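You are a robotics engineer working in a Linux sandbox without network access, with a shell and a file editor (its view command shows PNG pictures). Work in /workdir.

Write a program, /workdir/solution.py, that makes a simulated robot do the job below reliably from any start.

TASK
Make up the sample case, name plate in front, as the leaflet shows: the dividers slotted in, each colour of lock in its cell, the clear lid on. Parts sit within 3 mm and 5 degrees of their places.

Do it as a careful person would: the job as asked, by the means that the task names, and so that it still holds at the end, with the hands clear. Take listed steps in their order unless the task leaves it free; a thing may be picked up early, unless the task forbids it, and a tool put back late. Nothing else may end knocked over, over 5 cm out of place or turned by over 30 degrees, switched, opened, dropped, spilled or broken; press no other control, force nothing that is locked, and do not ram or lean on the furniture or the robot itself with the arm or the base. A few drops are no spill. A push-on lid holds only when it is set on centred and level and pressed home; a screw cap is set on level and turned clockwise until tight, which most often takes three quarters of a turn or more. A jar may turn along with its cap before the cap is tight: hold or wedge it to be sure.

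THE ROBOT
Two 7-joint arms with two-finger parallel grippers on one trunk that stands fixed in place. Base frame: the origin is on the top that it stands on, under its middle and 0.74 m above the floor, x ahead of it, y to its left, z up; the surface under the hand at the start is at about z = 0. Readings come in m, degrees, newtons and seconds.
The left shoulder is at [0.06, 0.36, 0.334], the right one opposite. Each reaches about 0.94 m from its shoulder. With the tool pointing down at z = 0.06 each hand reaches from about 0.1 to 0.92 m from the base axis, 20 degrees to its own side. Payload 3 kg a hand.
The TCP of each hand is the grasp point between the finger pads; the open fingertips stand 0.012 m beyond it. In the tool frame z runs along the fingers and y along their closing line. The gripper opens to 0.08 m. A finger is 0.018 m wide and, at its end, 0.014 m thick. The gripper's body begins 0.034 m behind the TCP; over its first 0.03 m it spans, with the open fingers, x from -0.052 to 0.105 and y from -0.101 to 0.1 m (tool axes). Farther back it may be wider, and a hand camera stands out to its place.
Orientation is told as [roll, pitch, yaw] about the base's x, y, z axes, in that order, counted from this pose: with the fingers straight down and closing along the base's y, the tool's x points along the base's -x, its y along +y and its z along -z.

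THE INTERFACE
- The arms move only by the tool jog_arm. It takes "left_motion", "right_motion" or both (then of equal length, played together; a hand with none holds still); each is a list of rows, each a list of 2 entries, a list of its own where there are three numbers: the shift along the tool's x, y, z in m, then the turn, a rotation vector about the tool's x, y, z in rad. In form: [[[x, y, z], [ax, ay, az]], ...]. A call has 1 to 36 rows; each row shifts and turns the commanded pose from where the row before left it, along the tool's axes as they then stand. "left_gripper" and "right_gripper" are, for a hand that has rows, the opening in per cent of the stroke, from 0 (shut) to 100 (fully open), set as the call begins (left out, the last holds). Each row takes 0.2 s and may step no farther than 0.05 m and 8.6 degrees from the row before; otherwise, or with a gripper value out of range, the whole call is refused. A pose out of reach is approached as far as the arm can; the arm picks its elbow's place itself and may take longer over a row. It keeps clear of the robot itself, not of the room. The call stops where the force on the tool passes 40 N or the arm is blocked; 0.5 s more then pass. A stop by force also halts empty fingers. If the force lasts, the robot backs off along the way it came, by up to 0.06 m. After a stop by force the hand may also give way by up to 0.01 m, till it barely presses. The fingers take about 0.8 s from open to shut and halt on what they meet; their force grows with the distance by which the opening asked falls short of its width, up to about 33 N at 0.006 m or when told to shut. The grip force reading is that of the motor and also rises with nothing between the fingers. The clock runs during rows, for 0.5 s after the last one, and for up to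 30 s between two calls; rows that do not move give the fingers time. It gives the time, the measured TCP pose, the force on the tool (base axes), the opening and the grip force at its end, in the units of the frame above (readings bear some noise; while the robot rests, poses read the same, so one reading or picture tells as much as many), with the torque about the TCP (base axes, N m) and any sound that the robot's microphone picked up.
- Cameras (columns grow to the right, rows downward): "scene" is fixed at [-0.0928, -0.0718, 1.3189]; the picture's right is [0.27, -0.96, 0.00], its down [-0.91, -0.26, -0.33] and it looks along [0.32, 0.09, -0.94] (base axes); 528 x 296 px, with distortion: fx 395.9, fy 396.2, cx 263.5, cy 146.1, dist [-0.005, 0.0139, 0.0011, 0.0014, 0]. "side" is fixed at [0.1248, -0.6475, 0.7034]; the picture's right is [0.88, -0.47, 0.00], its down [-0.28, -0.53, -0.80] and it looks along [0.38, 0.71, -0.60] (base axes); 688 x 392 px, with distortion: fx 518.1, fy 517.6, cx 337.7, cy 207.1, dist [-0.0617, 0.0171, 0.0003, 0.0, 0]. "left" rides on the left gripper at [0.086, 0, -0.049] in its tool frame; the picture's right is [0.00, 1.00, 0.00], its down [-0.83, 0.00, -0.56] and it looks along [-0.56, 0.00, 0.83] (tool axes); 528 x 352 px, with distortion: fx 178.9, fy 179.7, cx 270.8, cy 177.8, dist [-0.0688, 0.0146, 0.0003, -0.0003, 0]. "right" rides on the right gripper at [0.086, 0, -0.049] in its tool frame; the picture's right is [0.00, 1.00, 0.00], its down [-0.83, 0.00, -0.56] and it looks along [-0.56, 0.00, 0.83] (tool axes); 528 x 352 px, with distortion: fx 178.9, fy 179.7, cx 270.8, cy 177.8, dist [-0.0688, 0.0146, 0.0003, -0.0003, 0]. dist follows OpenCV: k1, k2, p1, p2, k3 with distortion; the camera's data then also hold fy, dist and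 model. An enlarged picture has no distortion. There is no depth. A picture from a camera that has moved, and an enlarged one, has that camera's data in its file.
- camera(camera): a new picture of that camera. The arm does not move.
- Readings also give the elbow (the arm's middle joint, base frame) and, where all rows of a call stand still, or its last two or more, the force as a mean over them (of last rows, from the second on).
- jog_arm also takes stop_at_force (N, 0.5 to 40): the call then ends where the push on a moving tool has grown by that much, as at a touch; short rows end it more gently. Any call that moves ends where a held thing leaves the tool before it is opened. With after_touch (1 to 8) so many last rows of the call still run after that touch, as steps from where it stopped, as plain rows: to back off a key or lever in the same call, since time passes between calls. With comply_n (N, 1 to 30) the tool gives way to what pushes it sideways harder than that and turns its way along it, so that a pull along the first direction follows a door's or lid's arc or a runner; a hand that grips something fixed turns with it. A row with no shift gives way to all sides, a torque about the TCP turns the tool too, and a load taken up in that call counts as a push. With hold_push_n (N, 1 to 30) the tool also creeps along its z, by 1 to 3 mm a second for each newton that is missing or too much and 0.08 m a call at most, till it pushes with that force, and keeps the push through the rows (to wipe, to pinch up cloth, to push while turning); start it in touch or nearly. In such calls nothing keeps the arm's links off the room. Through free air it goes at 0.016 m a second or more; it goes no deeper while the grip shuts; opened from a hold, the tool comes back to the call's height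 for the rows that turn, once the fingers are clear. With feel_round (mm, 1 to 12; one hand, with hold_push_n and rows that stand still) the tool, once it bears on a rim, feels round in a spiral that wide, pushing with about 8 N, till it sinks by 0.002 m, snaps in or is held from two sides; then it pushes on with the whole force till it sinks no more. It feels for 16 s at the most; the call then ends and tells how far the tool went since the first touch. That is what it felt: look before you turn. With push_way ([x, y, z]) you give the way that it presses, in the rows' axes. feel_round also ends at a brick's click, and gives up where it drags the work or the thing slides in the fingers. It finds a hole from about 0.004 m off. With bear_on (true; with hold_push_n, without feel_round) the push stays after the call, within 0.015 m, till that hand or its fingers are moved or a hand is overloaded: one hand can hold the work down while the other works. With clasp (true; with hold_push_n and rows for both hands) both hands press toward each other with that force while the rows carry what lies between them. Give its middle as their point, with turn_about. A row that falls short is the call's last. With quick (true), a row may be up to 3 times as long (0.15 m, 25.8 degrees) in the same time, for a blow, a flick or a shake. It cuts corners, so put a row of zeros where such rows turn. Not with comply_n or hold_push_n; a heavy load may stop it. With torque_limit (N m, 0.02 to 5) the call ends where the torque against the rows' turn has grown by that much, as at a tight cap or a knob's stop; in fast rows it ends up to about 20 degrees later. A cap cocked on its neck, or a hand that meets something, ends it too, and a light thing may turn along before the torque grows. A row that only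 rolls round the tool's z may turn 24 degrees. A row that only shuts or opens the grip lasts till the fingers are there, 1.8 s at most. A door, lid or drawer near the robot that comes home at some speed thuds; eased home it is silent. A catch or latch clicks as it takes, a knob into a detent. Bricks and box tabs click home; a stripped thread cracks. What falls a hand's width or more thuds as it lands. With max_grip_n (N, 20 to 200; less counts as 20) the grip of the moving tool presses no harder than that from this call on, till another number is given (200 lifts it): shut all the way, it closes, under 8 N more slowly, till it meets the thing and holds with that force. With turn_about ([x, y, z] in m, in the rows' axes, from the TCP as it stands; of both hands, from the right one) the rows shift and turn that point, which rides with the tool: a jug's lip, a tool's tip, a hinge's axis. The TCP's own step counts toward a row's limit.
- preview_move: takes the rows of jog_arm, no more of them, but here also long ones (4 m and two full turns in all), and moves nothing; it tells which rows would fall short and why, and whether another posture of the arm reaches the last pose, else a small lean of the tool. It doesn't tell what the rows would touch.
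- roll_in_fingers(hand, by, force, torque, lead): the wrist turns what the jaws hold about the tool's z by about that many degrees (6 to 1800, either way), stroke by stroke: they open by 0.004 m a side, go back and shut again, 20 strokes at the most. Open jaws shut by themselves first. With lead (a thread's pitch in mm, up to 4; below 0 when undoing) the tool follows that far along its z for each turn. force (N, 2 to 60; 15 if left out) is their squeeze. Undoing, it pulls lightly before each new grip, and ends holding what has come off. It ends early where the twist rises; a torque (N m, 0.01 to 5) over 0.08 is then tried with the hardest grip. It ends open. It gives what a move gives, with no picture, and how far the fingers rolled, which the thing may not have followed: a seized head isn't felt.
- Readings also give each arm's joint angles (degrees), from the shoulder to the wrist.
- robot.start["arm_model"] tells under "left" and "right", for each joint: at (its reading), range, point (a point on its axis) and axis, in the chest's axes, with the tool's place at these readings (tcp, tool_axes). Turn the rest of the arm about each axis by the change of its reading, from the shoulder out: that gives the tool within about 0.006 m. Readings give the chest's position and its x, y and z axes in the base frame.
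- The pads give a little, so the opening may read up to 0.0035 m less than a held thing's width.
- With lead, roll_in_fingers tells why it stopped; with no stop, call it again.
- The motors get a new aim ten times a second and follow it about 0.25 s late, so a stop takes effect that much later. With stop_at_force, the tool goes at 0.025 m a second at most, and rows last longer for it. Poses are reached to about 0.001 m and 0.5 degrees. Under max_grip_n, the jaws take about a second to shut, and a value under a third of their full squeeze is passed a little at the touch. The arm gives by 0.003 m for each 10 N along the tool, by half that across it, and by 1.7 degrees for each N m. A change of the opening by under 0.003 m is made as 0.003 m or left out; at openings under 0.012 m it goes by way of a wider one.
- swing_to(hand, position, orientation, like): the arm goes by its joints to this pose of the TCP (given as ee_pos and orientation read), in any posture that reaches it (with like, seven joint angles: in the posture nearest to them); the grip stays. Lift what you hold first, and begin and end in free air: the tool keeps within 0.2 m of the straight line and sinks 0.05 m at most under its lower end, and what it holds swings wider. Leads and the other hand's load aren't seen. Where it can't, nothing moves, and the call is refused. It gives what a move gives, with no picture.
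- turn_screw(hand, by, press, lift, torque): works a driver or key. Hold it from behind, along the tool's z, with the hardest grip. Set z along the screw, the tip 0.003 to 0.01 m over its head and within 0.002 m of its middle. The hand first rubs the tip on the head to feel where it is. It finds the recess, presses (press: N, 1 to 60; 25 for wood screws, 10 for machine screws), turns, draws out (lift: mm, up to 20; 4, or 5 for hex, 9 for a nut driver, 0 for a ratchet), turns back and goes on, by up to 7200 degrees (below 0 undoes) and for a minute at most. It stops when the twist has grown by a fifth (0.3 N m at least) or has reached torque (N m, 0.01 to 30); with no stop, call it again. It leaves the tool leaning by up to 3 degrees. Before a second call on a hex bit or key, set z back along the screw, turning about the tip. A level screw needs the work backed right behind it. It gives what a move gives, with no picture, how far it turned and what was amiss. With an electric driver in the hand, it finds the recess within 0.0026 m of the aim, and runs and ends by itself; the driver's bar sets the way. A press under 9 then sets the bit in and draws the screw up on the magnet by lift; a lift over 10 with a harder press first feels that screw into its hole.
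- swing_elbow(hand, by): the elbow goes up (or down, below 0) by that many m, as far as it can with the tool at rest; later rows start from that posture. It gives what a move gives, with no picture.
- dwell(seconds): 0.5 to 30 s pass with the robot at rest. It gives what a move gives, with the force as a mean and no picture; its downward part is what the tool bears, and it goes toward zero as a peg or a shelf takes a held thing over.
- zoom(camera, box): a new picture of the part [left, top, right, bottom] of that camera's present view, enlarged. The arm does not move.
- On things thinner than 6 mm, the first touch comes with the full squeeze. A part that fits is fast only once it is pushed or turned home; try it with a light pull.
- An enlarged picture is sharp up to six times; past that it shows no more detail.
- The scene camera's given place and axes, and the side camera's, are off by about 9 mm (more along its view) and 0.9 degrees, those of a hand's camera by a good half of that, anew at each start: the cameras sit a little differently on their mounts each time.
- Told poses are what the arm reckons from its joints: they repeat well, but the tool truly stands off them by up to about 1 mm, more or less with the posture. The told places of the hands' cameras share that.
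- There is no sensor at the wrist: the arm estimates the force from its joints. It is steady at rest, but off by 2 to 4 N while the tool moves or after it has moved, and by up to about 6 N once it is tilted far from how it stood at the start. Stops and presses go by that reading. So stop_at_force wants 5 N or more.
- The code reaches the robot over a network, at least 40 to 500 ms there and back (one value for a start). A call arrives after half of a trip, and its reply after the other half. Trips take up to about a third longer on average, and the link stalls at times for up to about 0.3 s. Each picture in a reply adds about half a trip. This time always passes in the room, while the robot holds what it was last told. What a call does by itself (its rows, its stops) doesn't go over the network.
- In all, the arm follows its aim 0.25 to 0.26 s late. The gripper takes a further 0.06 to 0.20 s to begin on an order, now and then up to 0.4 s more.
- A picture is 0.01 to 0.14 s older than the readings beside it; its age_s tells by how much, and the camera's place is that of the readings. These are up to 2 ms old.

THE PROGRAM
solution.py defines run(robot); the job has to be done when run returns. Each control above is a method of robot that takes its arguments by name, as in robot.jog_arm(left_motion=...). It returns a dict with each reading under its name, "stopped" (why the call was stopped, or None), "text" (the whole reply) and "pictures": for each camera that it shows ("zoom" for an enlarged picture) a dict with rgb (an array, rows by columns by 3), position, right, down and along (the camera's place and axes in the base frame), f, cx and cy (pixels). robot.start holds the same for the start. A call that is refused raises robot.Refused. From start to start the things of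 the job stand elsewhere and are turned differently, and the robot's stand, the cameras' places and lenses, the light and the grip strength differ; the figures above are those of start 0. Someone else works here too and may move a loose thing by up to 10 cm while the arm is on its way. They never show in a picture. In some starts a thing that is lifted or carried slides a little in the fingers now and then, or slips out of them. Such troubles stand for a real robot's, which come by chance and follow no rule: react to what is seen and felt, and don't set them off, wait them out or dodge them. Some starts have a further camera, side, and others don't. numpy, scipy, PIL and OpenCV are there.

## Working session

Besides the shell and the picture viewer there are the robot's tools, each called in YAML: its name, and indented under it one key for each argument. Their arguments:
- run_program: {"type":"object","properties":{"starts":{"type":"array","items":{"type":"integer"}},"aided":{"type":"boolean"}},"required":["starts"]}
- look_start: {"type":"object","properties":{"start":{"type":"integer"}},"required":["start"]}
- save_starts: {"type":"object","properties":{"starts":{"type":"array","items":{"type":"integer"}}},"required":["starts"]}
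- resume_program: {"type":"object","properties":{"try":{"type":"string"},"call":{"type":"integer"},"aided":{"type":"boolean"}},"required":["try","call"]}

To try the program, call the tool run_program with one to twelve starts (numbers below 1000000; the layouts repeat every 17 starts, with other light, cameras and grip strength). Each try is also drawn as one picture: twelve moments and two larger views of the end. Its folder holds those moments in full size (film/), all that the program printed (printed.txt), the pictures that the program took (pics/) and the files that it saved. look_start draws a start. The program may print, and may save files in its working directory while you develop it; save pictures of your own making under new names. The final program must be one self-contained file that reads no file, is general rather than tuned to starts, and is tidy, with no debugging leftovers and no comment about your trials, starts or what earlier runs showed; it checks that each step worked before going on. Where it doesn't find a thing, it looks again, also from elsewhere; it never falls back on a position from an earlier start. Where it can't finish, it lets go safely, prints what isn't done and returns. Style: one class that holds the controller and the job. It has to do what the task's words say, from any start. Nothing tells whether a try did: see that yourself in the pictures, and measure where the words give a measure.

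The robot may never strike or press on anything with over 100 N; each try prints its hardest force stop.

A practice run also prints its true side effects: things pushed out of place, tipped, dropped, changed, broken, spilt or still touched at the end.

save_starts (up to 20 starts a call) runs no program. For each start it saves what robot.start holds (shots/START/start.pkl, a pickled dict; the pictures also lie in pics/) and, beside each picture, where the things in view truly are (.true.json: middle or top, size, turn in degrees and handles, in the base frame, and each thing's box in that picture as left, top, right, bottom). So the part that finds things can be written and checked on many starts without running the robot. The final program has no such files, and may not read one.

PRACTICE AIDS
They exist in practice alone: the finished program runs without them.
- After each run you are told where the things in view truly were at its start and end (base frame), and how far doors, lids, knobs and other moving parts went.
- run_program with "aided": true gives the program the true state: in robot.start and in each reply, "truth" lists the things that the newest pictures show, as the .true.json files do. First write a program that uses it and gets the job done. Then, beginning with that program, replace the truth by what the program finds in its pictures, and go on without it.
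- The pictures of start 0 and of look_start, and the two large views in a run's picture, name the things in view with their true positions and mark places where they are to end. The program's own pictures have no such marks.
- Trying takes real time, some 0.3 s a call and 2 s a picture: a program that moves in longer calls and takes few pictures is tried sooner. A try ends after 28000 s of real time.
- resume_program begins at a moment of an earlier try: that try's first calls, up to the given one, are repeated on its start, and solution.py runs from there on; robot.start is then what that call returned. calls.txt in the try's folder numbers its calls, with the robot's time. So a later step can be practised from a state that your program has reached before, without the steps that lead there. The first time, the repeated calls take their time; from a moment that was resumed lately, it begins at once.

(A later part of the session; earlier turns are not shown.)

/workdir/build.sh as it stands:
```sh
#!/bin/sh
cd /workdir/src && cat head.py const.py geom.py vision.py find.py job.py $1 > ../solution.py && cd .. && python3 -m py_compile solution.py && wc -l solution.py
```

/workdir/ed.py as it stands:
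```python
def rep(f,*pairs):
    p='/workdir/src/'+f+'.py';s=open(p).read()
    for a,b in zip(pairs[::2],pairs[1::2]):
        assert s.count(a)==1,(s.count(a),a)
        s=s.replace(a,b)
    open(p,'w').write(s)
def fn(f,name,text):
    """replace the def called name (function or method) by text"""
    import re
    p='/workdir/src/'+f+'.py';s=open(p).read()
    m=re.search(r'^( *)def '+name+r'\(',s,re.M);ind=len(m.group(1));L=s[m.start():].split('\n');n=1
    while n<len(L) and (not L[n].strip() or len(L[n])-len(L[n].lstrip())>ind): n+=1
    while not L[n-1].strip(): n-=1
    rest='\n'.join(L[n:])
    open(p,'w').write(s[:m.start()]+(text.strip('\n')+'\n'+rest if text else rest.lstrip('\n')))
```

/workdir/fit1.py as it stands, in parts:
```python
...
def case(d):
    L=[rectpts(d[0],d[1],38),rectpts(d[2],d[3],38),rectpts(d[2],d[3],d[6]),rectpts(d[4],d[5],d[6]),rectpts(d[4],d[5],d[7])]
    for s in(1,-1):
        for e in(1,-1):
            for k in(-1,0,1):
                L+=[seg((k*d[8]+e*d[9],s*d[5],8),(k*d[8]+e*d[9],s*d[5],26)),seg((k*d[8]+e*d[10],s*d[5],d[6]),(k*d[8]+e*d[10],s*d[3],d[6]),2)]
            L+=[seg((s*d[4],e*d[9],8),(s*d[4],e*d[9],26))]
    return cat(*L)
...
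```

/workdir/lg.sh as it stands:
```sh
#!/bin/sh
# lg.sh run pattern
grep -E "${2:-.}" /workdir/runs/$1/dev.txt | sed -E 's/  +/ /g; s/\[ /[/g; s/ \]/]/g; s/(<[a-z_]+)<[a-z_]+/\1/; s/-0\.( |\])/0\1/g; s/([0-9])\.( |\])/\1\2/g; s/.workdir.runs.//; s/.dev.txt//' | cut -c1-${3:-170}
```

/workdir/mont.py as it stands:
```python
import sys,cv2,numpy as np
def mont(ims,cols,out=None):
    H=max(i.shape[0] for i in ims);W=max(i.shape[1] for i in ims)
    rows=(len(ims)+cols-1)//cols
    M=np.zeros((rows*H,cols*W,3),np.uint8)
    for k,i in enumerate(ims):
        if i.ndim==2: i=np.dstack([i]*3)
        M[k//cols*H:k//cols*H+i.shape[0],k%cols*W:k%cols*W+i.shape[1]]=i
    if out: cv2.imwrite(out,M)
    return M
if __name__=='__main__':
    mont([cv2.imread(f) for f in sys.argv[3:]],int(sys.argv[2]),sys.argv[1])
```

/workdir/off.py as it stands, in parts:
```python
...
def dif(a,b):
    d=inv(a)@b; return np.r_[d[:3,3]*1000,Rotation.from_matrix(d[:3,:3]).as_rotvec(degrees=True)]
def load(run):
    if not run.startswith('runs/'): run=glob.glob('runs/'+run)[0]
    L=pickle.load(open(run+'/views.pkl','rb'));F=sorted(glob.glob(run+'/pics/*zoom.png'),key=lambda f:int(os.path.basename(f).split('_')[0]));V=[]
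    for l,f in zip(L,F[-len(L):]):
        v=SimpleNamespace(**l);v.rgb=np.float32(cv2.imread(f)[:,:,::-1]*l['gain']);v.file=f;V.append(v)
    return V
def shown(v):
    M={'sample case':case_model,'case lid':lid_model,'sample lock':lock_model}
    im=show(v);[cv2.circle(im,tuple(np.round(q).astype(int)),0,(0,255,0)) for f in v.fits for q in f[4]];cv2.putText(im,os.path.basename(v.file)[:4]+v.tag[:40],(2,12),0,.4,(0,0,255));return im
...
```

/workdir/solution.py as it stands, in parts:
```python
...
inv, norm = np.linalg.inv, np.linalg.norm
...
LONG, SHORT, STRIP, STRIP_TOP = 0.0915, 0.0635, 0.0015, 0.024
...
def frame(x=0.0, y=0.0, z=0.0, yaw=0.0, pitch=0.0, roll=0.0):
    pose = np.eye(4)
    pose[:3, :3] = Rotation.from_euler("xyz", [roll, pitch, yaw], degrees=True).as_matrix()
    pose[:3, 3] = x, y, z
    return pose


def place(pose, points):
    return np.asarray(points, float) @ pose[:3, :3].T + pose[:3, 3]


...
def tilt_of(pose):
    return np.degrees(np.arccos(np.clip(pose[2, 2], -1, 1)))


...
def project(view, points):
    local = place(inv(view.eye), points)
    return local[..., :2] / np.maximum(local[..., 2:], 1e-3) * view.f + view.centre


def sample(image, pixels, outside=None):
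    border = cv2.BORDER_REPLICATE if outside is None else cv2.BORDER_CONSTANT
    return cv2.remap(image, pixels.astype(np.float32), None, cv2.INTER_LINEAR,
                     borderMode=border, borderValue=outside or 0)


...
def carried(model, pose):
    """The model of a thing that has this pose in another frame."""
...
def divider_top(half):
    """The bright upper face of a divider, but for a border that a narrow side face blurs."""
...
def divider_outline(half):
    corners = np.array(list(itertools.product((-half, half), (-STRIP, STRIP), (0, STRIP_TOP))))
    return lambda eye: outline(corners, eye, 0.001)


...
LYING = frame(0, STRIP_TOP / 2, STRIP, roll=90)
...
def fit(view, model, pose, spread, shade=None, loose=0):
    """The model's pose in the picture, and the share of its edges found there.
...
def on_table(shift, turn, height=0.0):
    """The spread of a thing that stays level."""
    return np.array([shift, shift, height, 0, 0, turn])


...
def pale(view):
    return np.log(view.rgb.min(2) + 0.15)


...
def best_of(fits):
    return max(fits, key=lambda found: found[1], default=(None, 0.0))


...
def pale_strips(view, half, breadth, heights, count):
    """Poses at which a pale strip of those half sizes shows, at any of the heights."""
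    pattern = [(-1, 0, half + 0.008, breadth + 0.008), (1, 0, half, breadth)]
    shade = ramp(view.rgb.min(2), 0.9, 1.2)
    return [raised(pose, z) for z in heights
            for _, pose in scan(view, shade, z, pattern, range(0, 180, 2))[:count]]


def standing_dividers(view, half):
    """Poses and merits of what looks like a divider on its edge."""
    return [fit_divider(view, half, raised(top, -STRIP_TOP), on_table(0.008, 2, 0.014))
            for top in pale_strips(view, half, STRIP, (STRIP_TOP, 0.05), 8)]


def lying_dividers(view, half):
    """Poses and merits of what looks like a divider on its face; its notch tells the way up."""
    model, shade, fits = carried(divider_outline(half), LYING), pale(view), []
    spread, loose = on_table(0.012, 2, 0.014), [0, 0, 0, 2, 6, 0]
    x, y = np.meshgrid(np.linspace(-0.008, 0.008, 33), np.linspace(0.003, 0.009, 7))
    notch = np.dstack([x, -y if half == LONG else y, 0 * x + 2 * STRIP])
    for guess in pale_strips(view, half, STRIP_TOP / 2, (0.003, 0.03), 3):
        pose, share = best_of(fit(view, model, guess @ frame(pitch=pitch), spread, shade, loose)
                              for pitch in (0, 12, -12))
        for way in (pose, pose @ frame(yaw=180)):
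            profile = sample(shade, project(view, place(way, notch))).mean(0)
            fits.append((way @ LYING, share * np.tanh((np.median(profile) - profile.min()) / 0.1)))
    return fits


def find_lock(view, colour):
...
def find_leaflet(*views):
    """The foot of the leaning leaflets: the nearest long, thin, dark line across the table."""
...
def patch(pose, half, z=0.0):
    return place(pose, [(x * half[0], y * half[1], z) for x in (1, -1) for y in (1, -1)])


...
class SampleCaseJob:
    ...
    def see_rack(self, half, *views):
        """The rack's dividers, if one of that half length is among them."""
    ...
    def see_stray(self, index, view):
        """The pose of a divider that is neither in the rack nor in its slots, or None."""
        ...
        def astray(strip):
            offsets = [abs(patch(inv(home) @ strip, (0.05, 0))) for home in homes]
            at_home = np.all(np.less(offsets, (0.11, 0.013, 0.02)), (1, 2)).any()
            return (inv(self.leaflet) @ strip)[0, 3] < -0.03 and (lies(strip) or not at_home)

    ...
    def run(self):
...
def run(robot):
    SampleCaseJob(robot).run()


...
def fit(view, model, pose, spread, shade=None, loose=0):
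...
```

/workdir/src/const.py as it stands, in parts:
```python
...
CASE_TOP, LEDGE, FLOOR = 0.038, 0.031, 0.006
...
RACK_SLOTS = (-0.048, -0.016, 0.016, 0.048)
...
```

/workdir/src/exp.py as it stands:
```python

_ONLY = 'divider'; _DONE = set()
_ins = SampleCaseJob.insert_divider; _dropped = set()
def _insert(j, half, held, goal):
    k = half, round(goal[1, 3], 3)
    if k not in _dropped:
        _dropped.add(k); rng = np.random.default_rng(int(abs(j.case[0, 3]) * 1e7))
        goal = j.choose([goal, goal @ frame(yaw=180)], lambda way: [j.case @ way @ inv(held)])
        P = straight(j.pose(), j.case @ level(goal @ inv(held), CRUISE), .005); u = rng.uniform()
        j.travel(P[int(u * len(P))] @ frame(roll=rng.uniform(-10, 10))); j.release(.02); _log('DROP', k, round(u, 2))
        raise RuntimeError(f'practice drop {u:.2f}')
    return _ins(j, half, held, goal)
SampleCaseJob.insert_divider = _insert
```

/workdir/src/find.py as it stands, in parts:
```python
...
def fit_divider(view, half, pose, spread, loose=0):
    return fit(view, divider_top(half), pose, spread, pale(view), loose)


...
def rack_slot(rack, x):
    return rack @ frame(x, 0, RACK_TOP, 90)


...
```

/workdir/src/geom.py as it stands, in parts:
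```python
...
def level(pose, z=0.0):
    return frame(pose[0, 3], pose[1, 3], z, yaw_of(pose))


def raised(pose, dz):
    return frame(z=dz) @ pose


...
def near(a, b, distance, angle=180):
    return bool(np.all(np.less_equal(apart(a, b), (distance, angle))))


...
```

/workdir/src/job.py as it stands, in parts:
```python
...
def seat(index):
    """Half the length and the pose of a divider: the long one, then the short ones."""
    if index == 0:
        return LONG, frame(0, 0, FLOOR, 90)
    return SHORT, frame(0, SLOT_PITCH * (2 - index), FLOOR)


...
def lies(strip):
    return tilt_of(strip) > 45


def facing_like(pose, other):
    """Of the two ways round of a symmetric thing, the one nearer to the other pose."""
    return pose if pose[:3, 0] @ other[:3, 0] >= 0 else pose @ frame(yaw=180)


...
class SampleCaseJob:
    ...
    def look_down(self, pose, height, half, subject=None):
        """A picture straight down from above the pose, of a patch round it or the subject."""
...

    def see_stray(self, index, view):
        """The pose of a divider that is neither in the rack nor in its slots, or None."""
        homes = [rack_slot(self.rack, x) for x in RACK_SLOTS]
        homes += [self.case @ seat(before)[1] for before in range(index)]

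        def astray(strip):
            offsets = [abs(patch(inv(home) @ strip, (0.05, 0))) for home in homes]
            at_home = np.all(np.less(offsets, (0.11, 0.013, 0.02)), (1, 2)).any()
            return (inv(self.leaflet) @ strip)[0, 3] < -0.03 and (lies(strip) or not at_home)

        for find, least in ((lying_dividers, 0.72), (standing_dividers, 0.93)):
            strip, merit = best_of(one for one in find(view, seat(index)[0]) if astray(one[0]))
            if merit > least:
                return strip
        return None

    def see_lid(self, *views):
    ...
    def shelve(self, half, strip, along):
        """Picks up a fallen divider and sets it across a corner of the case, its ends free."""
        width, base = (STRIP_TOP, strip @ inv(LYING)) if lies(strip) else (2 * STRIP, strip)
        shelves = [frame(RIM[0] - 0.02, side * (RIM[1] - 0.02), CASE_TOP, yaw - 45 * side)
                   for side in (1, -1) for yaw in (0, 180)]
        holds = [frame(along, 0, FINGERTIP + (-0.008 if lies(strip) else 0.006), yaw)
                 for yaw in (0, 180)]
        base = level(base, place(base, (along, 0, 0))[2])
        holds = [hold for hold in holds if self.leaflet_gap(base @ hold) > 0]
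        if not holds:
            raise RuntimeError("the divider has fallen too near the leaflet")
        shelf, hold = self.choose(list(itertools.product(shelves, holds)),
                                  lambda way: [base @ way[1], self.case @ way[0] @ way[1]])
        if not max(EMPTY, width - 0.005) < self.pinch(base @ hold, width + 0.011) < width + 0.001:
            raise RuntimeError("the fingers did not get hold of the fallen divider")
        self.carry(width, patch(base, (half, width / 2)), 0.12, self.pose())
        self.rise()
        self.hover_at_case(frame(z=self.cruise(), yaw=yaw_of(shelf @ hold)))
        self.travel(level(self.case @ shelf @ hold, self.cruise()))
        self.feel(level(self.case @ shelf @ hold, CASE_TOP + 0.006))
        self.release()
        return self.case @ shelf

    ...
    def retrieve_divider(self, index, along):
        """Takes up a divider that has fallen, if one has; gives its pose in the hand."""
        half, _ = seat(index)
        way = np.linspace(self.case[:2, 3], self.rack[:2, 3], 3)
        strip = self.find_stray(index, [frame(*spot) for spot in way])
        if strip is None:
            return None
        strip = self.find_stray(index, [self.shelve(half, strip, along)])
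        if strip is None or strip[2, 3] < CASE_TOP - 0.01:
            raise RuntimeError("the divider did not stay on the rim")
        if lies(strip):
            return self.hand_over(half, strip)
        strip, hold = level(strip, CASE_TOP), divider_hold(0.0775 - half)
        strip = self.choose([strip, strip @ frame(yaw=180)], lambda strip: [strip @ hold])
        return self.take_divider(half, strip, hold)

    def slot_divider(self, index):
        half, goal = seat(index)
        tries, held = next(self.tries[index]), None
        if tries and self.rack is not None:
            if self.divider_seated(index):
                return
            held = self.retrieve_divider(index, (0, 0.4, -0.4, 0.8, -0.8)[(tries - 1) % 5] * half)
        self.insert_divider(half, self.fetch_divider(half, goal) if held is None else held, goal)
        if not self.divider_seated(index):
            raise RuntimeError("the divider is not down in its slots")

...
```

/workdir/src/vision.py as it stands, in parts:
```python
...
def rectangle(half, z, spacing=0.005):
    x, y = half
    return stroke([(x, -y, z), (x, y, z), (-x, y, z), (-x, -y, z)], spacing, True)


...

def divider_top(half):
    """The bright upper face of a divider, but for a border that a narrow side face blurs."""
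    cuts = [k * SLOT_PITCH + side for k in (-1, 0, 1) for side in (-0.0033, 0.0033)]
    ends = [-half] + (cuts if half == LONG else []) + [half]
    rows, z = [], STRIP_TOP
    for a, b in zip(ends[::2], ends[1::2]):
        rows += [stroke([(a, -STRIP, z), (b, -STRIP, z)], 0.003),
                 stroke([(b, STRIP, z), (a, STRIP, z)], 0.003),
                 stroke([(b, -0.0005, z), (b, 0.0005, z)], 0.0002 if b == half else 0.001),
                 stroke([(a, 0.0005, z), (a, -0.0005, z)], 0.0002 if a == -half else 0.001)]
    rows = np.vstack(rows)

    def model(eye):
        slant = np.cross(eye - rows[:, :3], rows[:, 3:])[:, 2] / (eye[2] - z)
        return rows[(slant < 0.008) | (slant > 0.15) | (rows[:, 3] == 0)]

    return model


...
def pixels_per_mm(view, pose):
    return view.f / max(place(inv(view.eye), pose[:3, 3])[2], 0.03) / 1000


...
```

```bash
cd /workdir; python3 - <<'E'
from ed import *
fn('find','standing_dividers','''
def standing_dividers(view, half):
    """Poses and merits of what looks like a divider on its edge; its ends tell the height."""
    def model(eye):
        rows = divider_top(half)(eye)
        return np.repeat(rows, np.where(abs(rows[:, 0]) == half, 4, 1), 0)

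    return [fit(view, model, top @ frame(pitch=pitch) @ frame(z=-STRIP_TOP),
                on_table(0.01, 2, 0.014), pale(view), [0, 0, 0, 0, 4, 0])
            for top in pale_strips(view, half, STRIP, (0.03, 0.055), 8) for pitch in (0, 13, -13)]
''')
fn('find','lying_dividers','''
def lying_dividers(view, half):
    """Poses and merits of what looks like a divider on its face; its notch tells the way up."""
    model, shade, fits = carried(divider_outline(half), LYING), pale(view), []
    slants = [frame(pitch=pitch, roll=roll) for pitch in (0, 12, -12) for roll in (0, 28, -28)]
    x, y = np.meshgrid(np.linspace(-0.008, 0.008, 33), np.linspace(0.003, 0.009, 7))
    notch = np.dstack([x, -y if half == LONG else y, 0 * x + 2 * STRIP])
    for guess in pale_strips(view, half, STRIP_TOP / 2, (0.005, 0.03), 3):
        pose, share = best_of(fit(view, model, guess @ slant, on_table(0.012, 2, 0.014), shade,
                                  [0, 0, 0, 6, 6, 0]) for slant in slants)
        for way in (pose, pose @ frame(yaw=180)):
            profile = sample(shade, project(view, place(way, notch))).mean(0)
            fits.append((way @ LYING, share * np.tanh((np.median(profile) - profile.min()) / 0.1)))
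    return fits
''')
rep('job','''            offsets = [abs(patch(inv(home) @ strip, (0.05, 0))) for home in homes]
            at_home = np.all(np.less(offsets, (0.11, 0.013, 0.02)), (1, 2)).any()
''','''            offsets = [abs(patch(inv(home) @ strip, (0.05, 0))) for home in homes]
            at_home = np.all(np.less(offsets, (0.05, 0.01, 0.025)), (1, 2)).any()
''')
E
./build.sh; cat > t47.py <<'E'
from off import *
import solution as S,sys,re
from multiprocessing import Pool
class J(S.SampleCaseJob):
    def __init__(s): pass
def go(run):
    V=load(run);j=J();sv=[v for v in V if 'survey' in v.tag]
    for v in V: v.area=(v.eye[:2,3],.3 if 'survey' in v.tag else .18 if v.eye[2,3]>.275 else .09)
    j.leaflet=find_leaflet(*sv);j.case=sv[0].case;j.rack=None;j.see_rack(LONG,*sv)
    ends=[int(re.match(r'\[(-?\d+)',l).group(1)) for l in open(run+'/dev.txt') if 'STEP slot' in l];seen=set();out=[]
    for i,v in enumerate(V):
        if 'search<fetch_div' in v.tag: j.case=v.case;j.see_rack(SHORT,v)
        if 'find_stray' not in v.tag: continue
        idx=sum(e<i for e in ends);j.case=v.case;name='long divider' if idx==0 else 'short divider'
        T=[t for t in v.truth if t['name']==name and (t['tilt']>1 or abs(t['centre'][2]-.0175)>.002) and abs(t['centre'][:2]-v.eye[:2,3]).max()<v.area[1]]
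        key=(tuple(np.round(v.eye[:3,3]*40)),tuple(np.round(np.array(T[0]['centre'])*200)) if T else idx)
        if key in seen: continue
        seen.add(key);t0=time.time();p=j.see_stray(idx,v);dt=time.time()-t0
        s=f"{run[-2:]} {i} {'W' if v.area[1]>.1 else 'c'} {dt:.0f}s "
        if T: s+=f"tilt {T[0]['tilt']} z {T[0]['centre'][2]} off {norm(T[0]['centre'][:2]-v.eye[:2,3]):.2f} "
        if p is None: s+='MISS' if T else 'ok'
        else:
            c=place(p,(0,0,.012));e=(c-T[0]['centre'])*1000 if T else c*1000
            s+=('ok' if norm(e)<(5 if v.area[1]<.1 else 25) else 'BAD')+f' {e.round()} {tilt_of(p):.0f}'
        out.append(s)
    return out
if __name__=='__main__':
    O=sum(Pool(2).map(go,sorted(glob.glob('runs/'+sys.argv[1]+'_*')),1),[])
    print('\n'.join(s for s in O if 'ok' not in s));print(len(O),sum('ok' in s for s in O))
E
OMP_NUM_THREADS=1 timeout 570 python3 t47.py 044
```

```text
1681 solution.py
```

```bash
cd /workdir; cat > t48.py <<'E'
from off import *
V=load('044_start21');v=V[24];v.area=(v.eye[:2,3],.09)
import cProfile,pstats
pr=cProfile.Profile();pr.enable()
for f in (lying_dividers,standing_dividers):
    t=time.time();r=f(v,LONG);p,q=best_of(r);print(f.__name__,len(r),time.time()-t,p is not None and dif(frame(),level(p,p[2,3])),q)
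pr.disable();pstats.Stats(pr).sort_stats('cumtime').print_stats(12)
E
OMP_NUM_THREADS=1 timeout 100 python3 t48.py | cut -c1-140; pgrep -a python
```

```text
lying_dividers 2 1.328293800354004 [301.3  -57.31  -1.39   0.     0.    86.72] 0.0688281923532486
standing_dividers 18 3.501249074935913 [248.19  24.76  25.2    0.     0.    88.21] 1.0
         427948 function calls (427837 primitive calls) in 4.832 seconds

   Ordered by: cumulative time
   List reduced from 330 to 12 due to restriction <12>

   ncalls  tottime  percall  cumtime  percall filename:lineno(function)
        1    0.000    0.000    3.501    3.501 find:173(standing_dividers)
       27    0.023    0.001    3.327    0.123 vision:282(fit)
       27    0.495    0.018    2.742    0.102 vision:253(sweep)
        2    0.002    0.001    1.339    0.669 find:165(pale_strips)
        1    0.000    0.000    1.328    1.328 find:184(lying_dividers)
        4    0.060    0.015    1.320    0.330 find:40(scan)
      360    0.858    0.002    0.858    0.002 {filter2D}
      497    0.728    0.001    0.728    0.001 {built-in method numpy._core._multiarray_umath.c_einsum}
2614/2515    0.001    0.000    0.654    0.000 {built-in method builtins.max}
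        3    0.000    0.000    0.654    0.218 find:126(best_of)
       10    0.000    0.000    0.654    0.065 find:191(<genexpr>)
```

```bash
cd /workdir; sed -i "s/^    O=sum(Pool.*/    O=sum(map(go,sorted(glob.glob('runs\/'+sys.argv[1]))),[])/; s/^        out.append(s)/        out.append(s);print(s,file=sys.stderr,flush=True)/" t47.py; export OMP_NUM_THREADS=1 OPENCV_FOR_THREADS_NUM=1; (python3 t47.py '044_start1*' > /tmp/a1.txt 2>/tmp/e1.txt & python3 t47.py '044_start2*' > /tmp/a2.txt 2>/tmp/e2.txt; wait); cat /tmp/a1.txt /tmp/a2.txt
```

```text
Still running in the background as job /tmp/bash_jobs.1000/6283b4c3fbab (pid 9354).
```

```bash
cat /tmp/a1.txt /tmp/a2.txt
```

```text
17 24 W 15s tilt 60 z 0.012 off 0.16 MISS
17 37 W 17s tilt 64 z 0.012 off 0.18 MISS
19 19 W 21s BAD [473. 181.  17.] 0
19 28 W 8s BAD [346. 176.   5.] 99
19 42 W 12s tilt 7 z 0.049 off 0.10 BAD [ -46. -111.  -19.] 0
19 45 W 12s tilt 0 z 0.05 off 0.00 BAD [127. 147. -26.] 2
19 46 c 30s tilt 0 z 0.05 off 0.00 BAD [-42. -32. -27.] 0
19 55 c 36s tilt 0 z 0.05 off 0.05 BAD [-0.  0.  8.] 1
19 58 c 35s tilt 0 z 0.05 off 0.00 BAD [-42. -34. -27.] 0
19 66 W 12s BAD [273.  10.   4.] 0
19 67 W 12s BAD [272.   8.  20.] 2
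19 68 W 13s BAD [441. 182.  16.] 0
31 19
26 19 W 11s BAD [360. 218.  22.] 106
26 20 c 37s tilt 118 z 0.016 off 0.01 MISS
26 46 W 12s BAD [226.  33.  31.] 1
26 62 W 13s BAD [226.  33.  31.] 1
26 63 c 23s BAD [224.  54.  18.] 1
26 75 W 10s tilt 0 z 0.012 off 0.19 BAD [-106. -138.   22.] 3
26 78 W 8s tilt 0 z 0.05 off 0.00 BAD [-40. -77. -29.] 2
26 79 c 28s tilt 0 z 0.05 off 0.06 BAD [-42. -33.  -4.] 26
26 82 W 9s tilt 0 z 0.05 off 0.09 BAD [ -38. -102.  -19.] 4
26 83 c 29s tilt 0 z 0.05 off 0.00 BAD [-45. -33. -23.] 0
26 86 c 18s tilt 0 z 0.05 off 0.08 BAD [-40. -78. -31.] 0
26 89 c 29s tilt 0 z 0.05 off 0.00 BAD [-40. -36. -37.] 0
26 92 W 9s tilt 0 z 0.05 off 0.09 BAD [-38. -79. -32.] 0
26 95 W 7s tilt 0 z 0.05 off 0.00 BAD [-44. -33. -38.] 0
43 29
```

```bash
cd /workdir; python3 - <<'E'
from ed import *
fn('job','see_stray','''
    def see_stray(self, index, view):
        """The pose of a divider that is neither in the rack nor in its slots, or None."""
        homes = [rack_slot(self.rack, x) for x in RACK_SLOTS]
        homes += [self.case @ seat(before)[1] for before in range(index)]

        def astray(strip):
            at_home = not lies(strip) and any(in_line(view, strip, home) for home in homes)
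            return (inv(self.leaflet) @ strip)[0, 3] < -0.03 and not at_home

        for find, least in ((lying_dividers, 0.72), (standing_dividers, 0.93)):
            strip, merit = best_of(one for one in find(view, seat(index)[0]) if astray(one[0]))
            if merit > least:
                return strip
        return None
''')
rep('find','''def lying_dividers(''','''def in_line(view, strip, other):
    """Whether the top of a divider shows, in that picture, along the top of another."""
    ends = project(view, patch(strip, (0.03, 0), STRIP_TOP))
    line = project(view, place(other, rectangle((LONG + 0.03, 0.001), STRIP_TOP, 0.002)[:, :3]))
    return norm(ends[:, None] - line, axis=2).min(1).max() < 9 * pixels_per_mm(view, other)


def lying_dividers(''','''on_table(0.01, 2, 0.014), pale(view), [0, 0, 0, 0, 4, 0])
            for top in pale_strips(view, half, STRIP, (0.03, 0.055), 8)''','''[0.01, 0.005, 0.014, 0, 0, 1], pale(view), [0, 0, 0, 0, 4, 1])
            for top in pale_strips(view, half, STRIP, (0.03, 0.055), 6)''',
'on_table(0.012, 2, 0.014), shade,','on_table(0.008, 1, 0.014), shade,','[0, 0, 0, 6, 6, 0]) for slant','[0, 0, 0, 6, 6, 1]) for slant')
E
./build.sh;  sed -i "s/ and abs(t\['centre'\]\[:2\]-v.eye\[:2,3\]).max()<v.area\[1\]/ and abs(t['centre'][:2]-v.eye[:2,3]).max()<v.area[1]+.04/" t47.py; export OMP_NUM_THREADS=1 OPENCV_FOR_THREADS_NUM=1; (python3 t47.py '044_start[12][179]' > /tmp/a1.txt 2>/tmp/e1.txt & python3 t47.py '044_start26' > /tmp/a2.txt 2>/tmp/e2.txt; wait); cat /tmp/a1.txt /tmp/a2.txt
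```

```text
1687 solution.py
17 24 W 7s tilt 60 z 0.012 off 0.16 MISS
17 37 W 8s tilt 64 z 0.012 off 0.18 MISS
19 42 W 6s tilt 7 z 0.049 off 0.10 BAD [ 25.  22. -29.] 16
19 55 c 15s tilt 0 z 0.05 off 0.05 BAD [-0.  0.  7.] 1
41 37
26 20 c 30s tilt 118 z 0.016 off 0.01 MISS
26 29 W 4s tilt 90 z 0.011 off 0.25 BAD [-18. -36.  37.] 68
26 33 W 7s tilt 90 z 0.011 off 0.25 MISS
26 79 c 18s tilt 0 z 0.05 off 0.06 BAD [ 1. -6. 12.] 8
26 83 c 17s tilt 0 z 0.05 off 0.00 BAD [-3.  1. 16.] 22
26 86 c 11s tilt 0 z 0.05 off 0.08 BAD [-2. -1.  5.] 0
26 89 c 15s tilt 0 z 0.05 off 0.00 BAD [-2.  2. 14.] 22
35 28
```

```bash
cd /workdir; python3 - <<'E'
from ed import *
fn('find','standing_dividers','''
def standing_dividers(view, half):
    """Poses and merits of what looks like a divider on its edge; its ends tell the height."""
    def model(eye):
        rows = divider_top(half, notched=False)(eye)
        return np.repeat(rows, np.where(abs(rows[:, 0]) == half, 4, 1), 0)

    return [fit(view, model, raised(top, -STRIP_TOP), on_table(0.008, 1.5, 0.014), pale(view))
            for top in pale_strips(view, half, STRIP, (0.03, 0.055), 8)]
''')
rep('vision','def divider_top(half):','def divider_top(half, notched):','(cuts if half == LONG else [])','(cuts if notched else [])')
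rep('find','fit(view, divider_top(half), pose','fit(view, divider_top(half, half == LONG), pose')
rep('job','(0, 0.4, -0.4, 0.8, -0.8)','(0, 0.8, -0.8, 0.4, -0.4)')
E
./build.sh; export OMP_NUM_THREADS=1 OPENCV_FOR_THREADS_NUM=1; (python3 t47.py '044_start1[79]' > /tmp/a1.txt 2>/tmp/e1.txt & python3 t47.py '044_start2[16]' > /tmp/a2.txt 2>/tmp/e2.txt; wait); cat /tmp/a1.txt /tmp/a2.txt;  ./lg.sh 044_start26 'stray|pinch|handed|STOP|TROUBLE|hand_over|shelve|DROP|take_divider' 170 | grep -v "as much as" | grep -v refit_case | sed 's/array//; s/np\.//' | tail -34
```

```text
1686 solution.py
17 24 W 7s tilt 60 z 0.012 off 0.16 MISS
17 37 W 6s tilt 64 z 0.012 off 0.18 MISS
19 55 c 14s tilt 0 z 0.05 off 0.05 BAD [-0.  0.  8.] 0
31 28
21 23 W 7s tilt 12 z 0.037 off 0.12 BAD [ -6.  -9. -31.] 0
21 24 c 3s tilt 12 z 0.037 off 0.01 BAD [-1. -2. 14.] 0
21 43 W 7s tilt 12 z 0.037 off 0.11 BAD [ -6.  -7. -28.] 0
21 44 c 2s tilt 12 z 0.037 off 0.02 BAD [ 3. 48. -8.] 0
21 78 c 14s tilt 12 z 0.037 off 0.03 BAD [ -0.   5. -10.] 0
26 20 c 21s tilt 118 z 0.016 off 0.01 MISS
26 29 W 4s tilt 90 z 0.011 off 0.25 BAD [-18. -36.  37.] 68
26 33 W 7s tilt 90 z 0.011 off 0.25 MISS
26 79 c 11s tilt 0 z 0.05 off 0.06 BAD [ 4. -9. 14.] 0
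26 86 c 8s tilt 0 z 0.05 off 0.08 BAD [-5. -1.  9.] 0
45 35
[73 t1178] TROUBLE practice drop 0.35 left 
[75 t1193] stray (([330.9, 170.4, 1.5, 54.5]), False_, 0) [([0.331, 0.171, 0.012], -126.0, 0)]
[76 t1203] stray (([332 , 170.2, 0.5, 54.5]), False_, 0) [([0.331, 0.171, 0.012], -126.0, 0)]
[76 t1224] feel pinch<shelve -0.6 [-0.1 0 -0.6 0.1 0.2 0] [0.5, 0.8, 0.5]
[76 t1226] pinch left 0.0027
[77 t1248] feel shelve<retrieve_divider 11.4 [0.4 -0.3 11.4 -0.2 0.2 0.2] [1.0, 0.4, -0.3]
[78 t1254] stray (([214 , 48.9, -17.9, 4.7]), False_, 0) [([0.223, 0.054, 0.018], 5.0, 0)]
[79 t1262] stray (([267.3, 81 , 50.6, 140.1]), False_, 0) [([0.267, 0.087, 0.05], 140.0, 0)]
[80 t1282] fit take_divider<retrieve_divider divider [4.3 -4.2 0 0 0 -0.1] 1.00 err [-0.3 0 0] 0.1 tilt 0
[80 t1282] TROUBLE the divider is not where it was left 
[82 t1300] stray (([267.5, 84 , 43.6, 140.2]), False_, 0) [([0.267, 0.087, 0.05], 140.0, 0)]
[83 t1312] stray (([220.7, 56.9, 35.3, 4.7]), False_, 0) [([0.223, 0.054, 0.018], 5.0, 0)]
[83 t1333] feel pinch<shelve -0.2 [-0.6 -0.2 -0.2 -0.2 -0.1 0] [0.7, 0.4, 1.0]
[83 t1335] pinch left 0.0
[83 t1337] TROUBLE the fingers did not get hold of the fallen divider left 
[85 t1350] stray (([226 , 13.7, 76.7, 94.8]), False_, 0) [([0.227, 0.009, 0.018], 95.0, 0), ([0.226, 0.009, 0.018], 5.0, 0)]
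[86 t1358] stray (([264.2, 82.7, 49.7, 140.1]), False_, 0) [([0.267, 0.087, 0.05], 140.0, 0)]
[86 t1378] feel pinch<shelve 0.2 [0.2 0.3 0.2 0.1 -0.1 0.2] [0.4, 0.6, 1.3]
[86 t1381] pinch left 0.0015
[87 t1399] feel shelve<retrieve_divider 24.6 [-0.2 0.2 24.6 0.1 -0.1 0.1] [1.1, 0.2, 0.5]
[88 t1412] stray (([265.7, 88.3, 38.3, 139.9]), False_, 0) [([0.265, 0.089, 0.05], 140.0, 0)]
[89 t1422] stray (([221 , 58.3, 39.8, 4.7]), False_, 0) [([0.223, 0.054, 0.018], 5.0, 0)]
[90 t1438] fit take_divider<retrieve_divider divider [-1.8 -2.2 0 0 0 -0.2] 0.75 err [-3.6 2 32] -0.4 tilt 0
[90 t1444] feel grasp<take_divider -0.2 [0.3 -0.3 -0.2 -0.3 -0.1 0] [1.2, -0.7, 0.4]
[90 t1448] TROUBLE the fingers did not get hold of it left 
[92 t1463] stray (([265.5, 89.3, 37.2, 140]), False_, 0) [([0.265, 0.089, 0.05], 140.0, 0)]
[93 t1474] stray (([264.9, 88.1, 37.9, 139.9]), False_, 0) [([0.265, 0.089, 0.05], 140.0, 0)]
[93 t1506] feel pinch<shelve 0.1 [0.5 -0.1 0.1 -0.1 -0.2 0.1] [-0.5, 1.6, 1.1]
[93 t1508] pinch right 0.0023
[94 t1528] feel shelve<retrieve_divider 12.1 [0.4 -0.3 12.1 -0.1 0 0] [-2.3, 0.5, -1.0]
[95 t1537] stray (([265.3, 85.7, 37.3, 139.7]), False_, 0) [([0.265, 0.086, 0.05], 140.0, 0)]
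[96 t1550] stray (([265.4, 86.4, 37.4, 139.7]), False_, 0) [([0.265, 0.086, 0.05], 140.0, 0)]
[97 t1566] fit take_divider<retrieve_divider divider [-2.8 0.8 0 0 0 0] 0.95 err [2.1 -2.1 0] -0.3 tilt 0
[97 t1572] feel grasp<take_divider -0.7 [0.1 -0.2 -0.7 0.1 -0.2 0.1] [-2.0, 2.0, 0.1]
```

```bash
cd /workdir; python3 - <<'E'
from ed import *
fn('job','find_stray','''
    def measure_stray(self, index, strip):
        """Looks at a fallen divider from straight above; gives its pose, or None."""
        for _ in range(3):
            spot = facing_like(level(strip) @ frame(yaw=90), frame())
            strip = self.see_stray(index, self.look_down(spot, 0.25, (0.07, 0.14)))
            if strip is None or near(level(strip), spot, 0.025):
                break
        return strip

    def find_stray(self, index):
        """Looks between the case and the rack for a divider that has fallen."""
        for spot in np.linspace(self.case[:2, 3], self.rack[:2, 3], 3):
            strip = self.see_stray(index, self.look_down(frame(*spot), 0.3, (0.18, 0.24)))
            strip = None if strip is None else self.measure_stray(index, strip)
            if strip is not None:
                return strip
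        return None
''')
rep('job','''        way = np.linspace(self.case[:2, 3], self.rack[:2, 3], 3)
        strip = self.find_stray(index, [frame(*spot) for spot in way])
''','''        strip = self.find_stray(index)
''','''self.find_stray(index, [self.shelve(half, strip, along)])
        if strip is None or strip[2, 3] < CASE_TOP - 0.01:''','''self.measure_stray(index, self.shelve(half, strip, along))
        if strip is None or strip[2, 3] < CASE_TOP - 0.016:''',
'''FINGERTIP + (-0.008 if lies(strip) else 0.006), yaw)
                 for yaw in (0, 180)]''','''FINGERTIP - 0.008 * lies(strip), yaw) for yaw in (0, 180)]''')
E
./build.sh "dev.py exp.py"
```

```text
1799 solution.py
```

run_program:
  starts: [20,22,27,31]
  aided: true

```text
start 20: the program ran to its end; ended at 991 s after 343 calls; force stops 0; side effects: none; picture: runs/046_start20/film.png
truly, at the start (base frame, m): sample case middle [0.27, -0.037, 0.019], turned -84.0 degrees; long divider middle [0.49, 0.22, 0.017], turned -91.0 degrees; short divider middle [0.394, 0.222, 0.017], turned -91.0 degrees; short divider middle [0.426, 0.221, 0.017], turned -91.0 degrees; short divider middle [0.458, 0.22, 0.017], turned -91.0 degrees; red sample lock middle [0.493, -0.023, 0.009], turned -93.0 degrees; orange sample lock middle [0.405, -0.075, 0.009], turned -97.0 degrees; yellow sample lock middle [0.489, -0.19, 0.009], turned 21.0 degrees; green sample lock middle [0.407, 0.05, 0.009], turned -63.0 degrees; blue sample lock middle [0.385, -0.183, 0.009], turned -51.0 degrees; purple sample lock middle [0.493, -0.116, 0.009], turned -75.0 degrees; white sample lock middle [0.412, -0.014, 0.009], turned -77.0 degrees; black sample lock middle [0.485, 0.061, 0.009],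 turned -69.0 degrees; clear case lid middle [0.287, 0.189, 0.012], turned -86.0 degrees; sample leaflet middle [0.641, 0.076, 0.133], turned -90.0 degrees; large spring middle [0.43, -0.283, 0.021], turned -90.0 degrees
truly, at the end (base frame, m): sample case middle [0.27, -0.037, 0.019], turned -84.0 degrees; long divider middle [0.271, -0.037, 0.018], turned 96.0 degrees; short divider middle [0.267, 0.007, 0.018], turned 6.0 degrees; short divider middle [0.271, -0.037, 0.018], turned -174.0 degrees; short divider middle [0.275, -0.082, 0.018], turned 6.0 degrees; red sample lock middle [0.493, -0.023, 0.009], turned -93.0 degrees; orange sample lock middle [0.405, -0.075, 0.009], turned -97.0 degrees; yellow sample lock middle [0.489, -0.19, 0.009], turned 21.0 degrees; green sample lock middle [0.407, 0.05, 0.009], turned -63.0 degrees; blue sample lock middle [0.385, -0.183, 0.009], turned -51.0 degrees; purple sample lock middle [0.493, -0.116, 0.009], turned -75.0 degrees; white sample lock middle [0.412, -0.014, 0.009], turned -77.0 degrees; black sample lock middle [0.485, 0.061, 0.009], turned -69.0 degrees; clear case lid middle [0.287, 0.189, 0.012], turned -86.0 degrees; large spring middle [0.43, -0.467, 0.021], turned -90.0 degrees; large plunger middle [0.49, -0.511, 0.023], turned -90.0 degrees
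slot in divider 1: practice drop 0.24
slot in divider 1: the fingers did not get hold of the fallen divider
slot in divider 2: practice drop 0.03
slot in divider 3: practice drop 0.95
slot in divider 4: practice drop 0.87
The case is made up.
13 worst mm 291.4 deg 105 tilt 0

start 22: the program ran to its end; ended at 1240 s after 400 calls; force stops 0; side effects: none; picture: runs/046_start22/film.png
truly, at the start (base frame, m): sample case middle [0.265, -0.131, 0.019], turned -77.0 degrees; long divider middle [0.493, 0.192, 0.017], turned -82.0 degrees; short divider middle [0.398, 0.179, 0.017], turned -82.0 degrees; short divider middle [0.43, 0.183, 0.017], turned -82.0 degrees; short divider middle [0.462, 0.187, 0.017], turned -82.0 degrees; red sample lock middle [0.472, 0.07, 0.009], turned -90.0 degrees; orange sample lock middle [0.424, -0.116, 0.009], turned -94.0 degrees; yellow sample lock middle [0.503, -0.191, 0.009], turned -87.0 degrees; green sample lock middle [0.408, 0.056, 0.009], turned -87.0 degrees; blue sample lock middle [0.423, -0.199, 0.009], turned -59.0 degrees; purple sample lock middle [0.502, -0.084, 0.009], turned -91.0 degrees; white sample lock middle [0.431, -0.019, 0.009], turned -77.0 degrees; black sample lock middle [0.503, -0.005, 0.009], turned -96.0 degrees; clear case lid middle [0.258, 0.135, 0.012], turned -118.0 degrees; lock leaflet middle [0.639, -0.47, 0.133], turned -90.0 degrees; large plunger middle [0.49, -0.423, 0.023], turned -90.0 degrees
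truly, at the end (base frame, m): sample case middle [0.265, -0.132, 0.019], turned -77.0 degrees; long divider middle [0.265, -0.132, 0.018], turned -77.0 degrees; short divider middle [0.255, -0.089, 0.018], turned -167.0 degrees; short divider middle [0.265, -0.132, 0.018], turned -167.0 degrees; short divider middle [0.276, -0.176, 0.018], turned -167.0 degrees; red sample lock middle [0.472, 0.07, 0.009], turned -90.0 degrees; orange sample lock middle [0.424, -0.116, 0.009], turned -94.0 degrees; yellow sample lock middle [0.503, -0.191, 0.009], turned -87.0 degrees; green sample lock middle [0.407, 0.045, 0.009], turned -62.0 degrees; blue sample lock middle [0.423, -0.199, 0.009], turned -59.0 degrees; purple sample lock middle [0.502, -0.084, 0.009], turned -91.0 degrees; white sample lock middle [0.431, -0.019, 0.009], turned -77.0 degrees; black sample lock middle [0.503, -0.005, 0.009], turned -96.0 degrees; clear case lid middle [0.251, 0.134, 0.012], turned -118.0 degrees; large spring middle [0.43, -0.517, 0.021], turned -90.0 degrees; large spring middle [0.43, -0.471, 0.021], turned -90.0 degrees
slot in divider 1: practice drop 0.51
slot in divider 2: practice drop 0.89
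slot in divider 2: the fingers did not get hold of the fallen divider
slot in divider 2: the fingers did not get hold of the fallen divider
slot in divider 3: practice drop 0.13
slot in divider 3: the fingers did not get hold of the fallen divider
slot in divider 3: it slipped out of the fingers
slot in divider 4: practice drop 0.19
The case is made up.
13 worst mm 321.6 deg 41 tilt 0

start 27: the program ran to its end; ended at 1676 s after 554 calls; force stops 0; side effects: none; picture: runs/046_start27/film.png
truly, at the start (base frame, m): sample case middle [0.236, -0.065, 0.019], turned -103.0 degrees; long divider middle [0.375, 0.194, 0.017], turned -107.0 degrees; short divider middle [0.283, 0.223, 0.017], turned -107.0 degrees; short divider middle [0.314, 0.213, 0.017], turned -107.0 degrees; short divider middle [0.345, 0.204, 0.017], turned -107.0 degrees; red sample lock middle [0.442, -0.021, 0.009], turned -81.0 degrees; orange sample lock middle [0.386, -0.07, 0.009], turned -92.0 degrees; yellow sample lock middle [0.488, -0.177, 0.009], turned -85.0 degrees; green sample lock middle [0.301, 0.102, 0.009], turned -103.0 degrees; blue sample lock middle [0.381, -0.191, 0.009], turned -101.0 degrees; purple sample lock middle [0.451, -0.119, 0.009], turned -96.0 degrees; white sample lock middle [0.371, 0.012, 0.009], turned -82.0 degrees; black sample lock middle [0.446, 0.089, 0.009], turned -85.0 degrees; clear case lid middle [0.122, 0.178, 0.012], turned -114.0 degrees; lock leaflet middle [0.589, -0.42, 0.133], turned -90.0 degrees; sample leaflet middle [0.591, 0.068, 0.133], turned -89.0 degrees
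truly, at the end (base frame, m): sample case middle [0.237, -0.064, 0.019], turned -103.0 degrees; long divider middle [0.237, -0.065, 0.018], turned -103.0 degrees; short divider middle [0.249, 0.046, 0.002], turned 168.0 degrees; short divider middle [0.247, -0.021, 0.018], turned 167.0 degrees; short divider middle [0.237, -0.064, 0.018], turned 167.0 degrees; red sample lock middle [0.442, -0.021, 0.009], turned -81.0 degrees; orange sample lock middle [0.386, -0.07, 0.009], turned -92.0 degrees; yellow sample lock middle [0.488, -0.177, 0.009], turned -85.0 degrees; green sample lock middle [0.301, 0.102, 0.009], turned -103.0 degrees; blue sample lock middle [0.381, -0.191, 0.009], turned -101.0 degrees; purple sample lock middle [0.451, -0.119, 0.009], turned -96.0 degrees; white sample lock middle [0.371, 0.012, 0.009], turned -82.0 degrees; black sample lock middle [0.446, 0.089, 0.009], turned -85.0 degrees; clear case lid middle [0.122, 0.178, 0.012], turned -114.0 degrees; large plunger middle [0.44, -0.511, 0.023], turned -90.0 degrees; large spring middle [0.38, -0.467, 0.021], turned -90.0 degrees
slot in divider 1: practice drop 0.99
slot in divider 2: practice drop 0.83
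slot in divider 3: practice drop 0.01
slot in divider 4: the divider is nowhere to be seen
slot in divider 4: the divider is nowhere to be seen
slot in divider 4: the divider is nowhere to be seen
slot in divider 4: the divider is nowhere to be seen
slot in divider 4: the divider is nowhere to be seen
slot in divider 4: the divider is nowhere to be seen
slot in divider 4: the divider is nowhere to be seen
slot in divider 4: the divider is nowhere to be seen
slot in divider 4: the divider is nowhere to be seen
slot in divider 4: the divider is nowhere to be seen
Not done: slot in divider 4, lay in the red lock, lay in the orange lock, lay in the yellow lock, lay in the green lock, lay in the blue lock, lay in the purple lock, lay in the white lock, lay in the black lock, put the lid on.
13 worst mm 330.3 deg 22 tilt 90

start 31: the program ran to its end; ended at 985 s after 321 calls; force stops 0; side effects: none; picture: runs/046_start31/film.png
truly, at the start (base frame, m): sample case middle [0.251, 0.062, 0.019], turned -95.0 degrees; long divider middle [0.492, 0.323, 0.017], turned -103.0 degrees; short divider middle [0.398, 0.345, 0.017], turned -103.0 degrees; short divider middle [0.429, 0.337, 0.017], turned -103.0 degrees; short divider middle [0.46, 0.33, 0.017], turned -103.0 degrees; red sample lock middle [0.502, 0.078, 0.009], turned -90.0 degrees; orange sample lock middle [0.316, -0.086, 0.009], turned -87.0 degrees; yellow sample lock middle [0.416, 0.019, 0.009], turned -75.0 degrees; green sample lock middle [0.425, 0.141, 0.009], turned -104.0 degrees; blue sample lock middle [0.418, -0.114, 0.009], turned -71.0 degrees; purple sample lock middle [0.498, -0.044, 0.009], turned -92.0 degrees; white sample lock middle [0.421, 0.077,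 0.009], turned -85.0 degrees; black sample lock middle [0.414, 0.22, 0.009], turned -118.0 degrees; clear case lid middle [0.274, 0.334, 0.012], turned 103.0 degrees; divider holder middle [0.445, 0.334, 0.007], turned -103.0 degrees; lock leaflet middle [0.639, -0.32, 0.133], turned -90.0 degrees
truly, at the end (base frame, m): sample case middle [0.252, 0.063, 0.019], turned -95.0 degrees; long divider middle [0.253, 0.063, 0.018], turned -95.0 degrees; short divider middle [0.257, 0.107, 0.018], turned 175.0 degrees; short divider middle [0.253, 0.063, 0.018], turned -5.0 degrees; short divider middle [0.249, 0.018, 0.018], turned 174.0 degrees; red sample lock middle [0.502, 0.078, 0.009], turned -90.0 degrees; orange sample lock middle [0.316, -0.086, 0.009], turned -87.0 degrees; yellow sample lock middle [0.416, 0.019, 0.009], turned -75.0 degrees; green sample lock middle [0.425, 0.141, 0.009], turned -104.0 degrees; blue sample lock middle [0.418, -0.114, 0.009], turned -71.0 degrees; purple sample lock middle [0.498, -0.044, 0.009], turned -92.0 degrees; white sample lock middle [0.421, 0.077, 0.009], turned -85.0 degrees; black sample lock middle [0.414, 0.22, 0.009], turned -118.0 degrees; clear case lid middle [0.275, 0.334, 0.012], turned 103.0 degrees; return spring middle [0.46, -0.625, 0.023], turned -90.0 degrees; return spring middle [0.46, -0.69, 0.023], turned -90.0 degrees
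slot in divider 1: practice drop 1.00
slot in divider 2: practice drop 0.01
slot in divider 3: practice drop 0.42
slot in divider 4: practice drop 0.52
slot in divider 4: the fingers did not get hold of the fallen divider
The case is made up.
13 worst mm 311.5 deg 24 tilt 0
```

```bash
cd /workdir; ./lg.sh 046_start27 'stray|DROP' 150 | sed 's/array//; s/np\.//' | sed -n 1,22p;  ./lg.sh 046_start22 'stray|pinch|STOP|TROUBLE|hand_over|shelve|DROP' 190 | grep -v "as much as" | grep -v refit_case | sed 's/array//; s/np\.//' | grep -B9 -A2 "slipped"; python3 - <<'E'
from off import *
V=load('046_start27');K=[i for i,v in enumerate(V) if 'stray' in v.tag][-8:];print(K)
mont([shown(V[i]) for i in K[-4:]],2,'v/a.png')
E
```

```text
[15 t148] DROP (0.0915, float64(0.0)) 0.99
[17 t170] stray (([235.8, -64.2, 34.2, 76.3]), True_, -1) [([0.247, -0.068, 0.032], -104.0, 90)]
[18 t177] stray (([235.9, -65.5, 32.3, 76.4]), True_, 2) [([0.247, -0.068, 0.032], -104.0, 90)]
[20 t233] stray (([286.4, -9.4, 40.4, 122.1]), True_, 0) [([0.296, -0.003, 0.039], -58.0, 90)]
[25 t363] DROP (0.0635, float64(0.045)) 0.83
[27 t384] stray False []
[28 t392] stray False []
[29 t399] stray (([246.7, 26.8, -9.8, 168.1]), True_, 0) [([0.249, 0.046, 0.002], 168.0, 90)]
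[30 t407] stray False []
[37 t492] DROP (0.0635, float64(0.0)) 0.01
[39 t512] stray False []
[40 t519] stray False []
[41 t526] stray False []
[56 t673] stray False []
[57 t681] stray False []
[58 t688] stray False []
[68 t780] stray False []
[69 t787] stray False []
[70 t794] stray False []
[80 t884] stray False []
[81 t892] stray False []
[82 t898] stray (([149.6, 195.7, 40.2, 92.2]), True_, -4) []
[48 t742] feel pinch<shelve 10.4 [0 0.3 10.4 0.1 0 0] [0.7, -0.8, 1.6]
[48 t745] pinch left 0.0
[48 t747] TROUBLE the fingers did not get hold of the fallen divider left 
[50 t761] stray False []
[51 t769] stray (([375 , 135.5, 11.7, 100.3]), True_, 4) [([0.387, 0.138, 0.012], -79.0, 72)]
[52 t775] stray (([375.3, 136.5, 8.1, 100.6]), True_, 7) [([0.387, 0.138, 0.012], -79.0, 72)]
[52 t804] feel pinch<shelve 4.4 [0.3 0.8 4.4 0.1 0 0] [0.0, -0.7, 1.0]
[52 t806] pinch left 0.0224
[52 t809] STOP follow<travel stopped in row 4 (left hand): the held thing left the tool; the commanded pose is now the measured one [0.3769, 0.1673, 0.1201] [-0.7, 0.4, -0.2] 0.0
[52 t814] TROUBLE it slipped out of the fingers left 
[54 t827] stray False []
[55 t835] stray (([340.1, 133.9, 15.2, 49.4]), True_, 9) [([0.349, 0.127, 0.011], -130.0, 90)]
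[143, 144, 145, 146, 156, 157, 158, 159]
```

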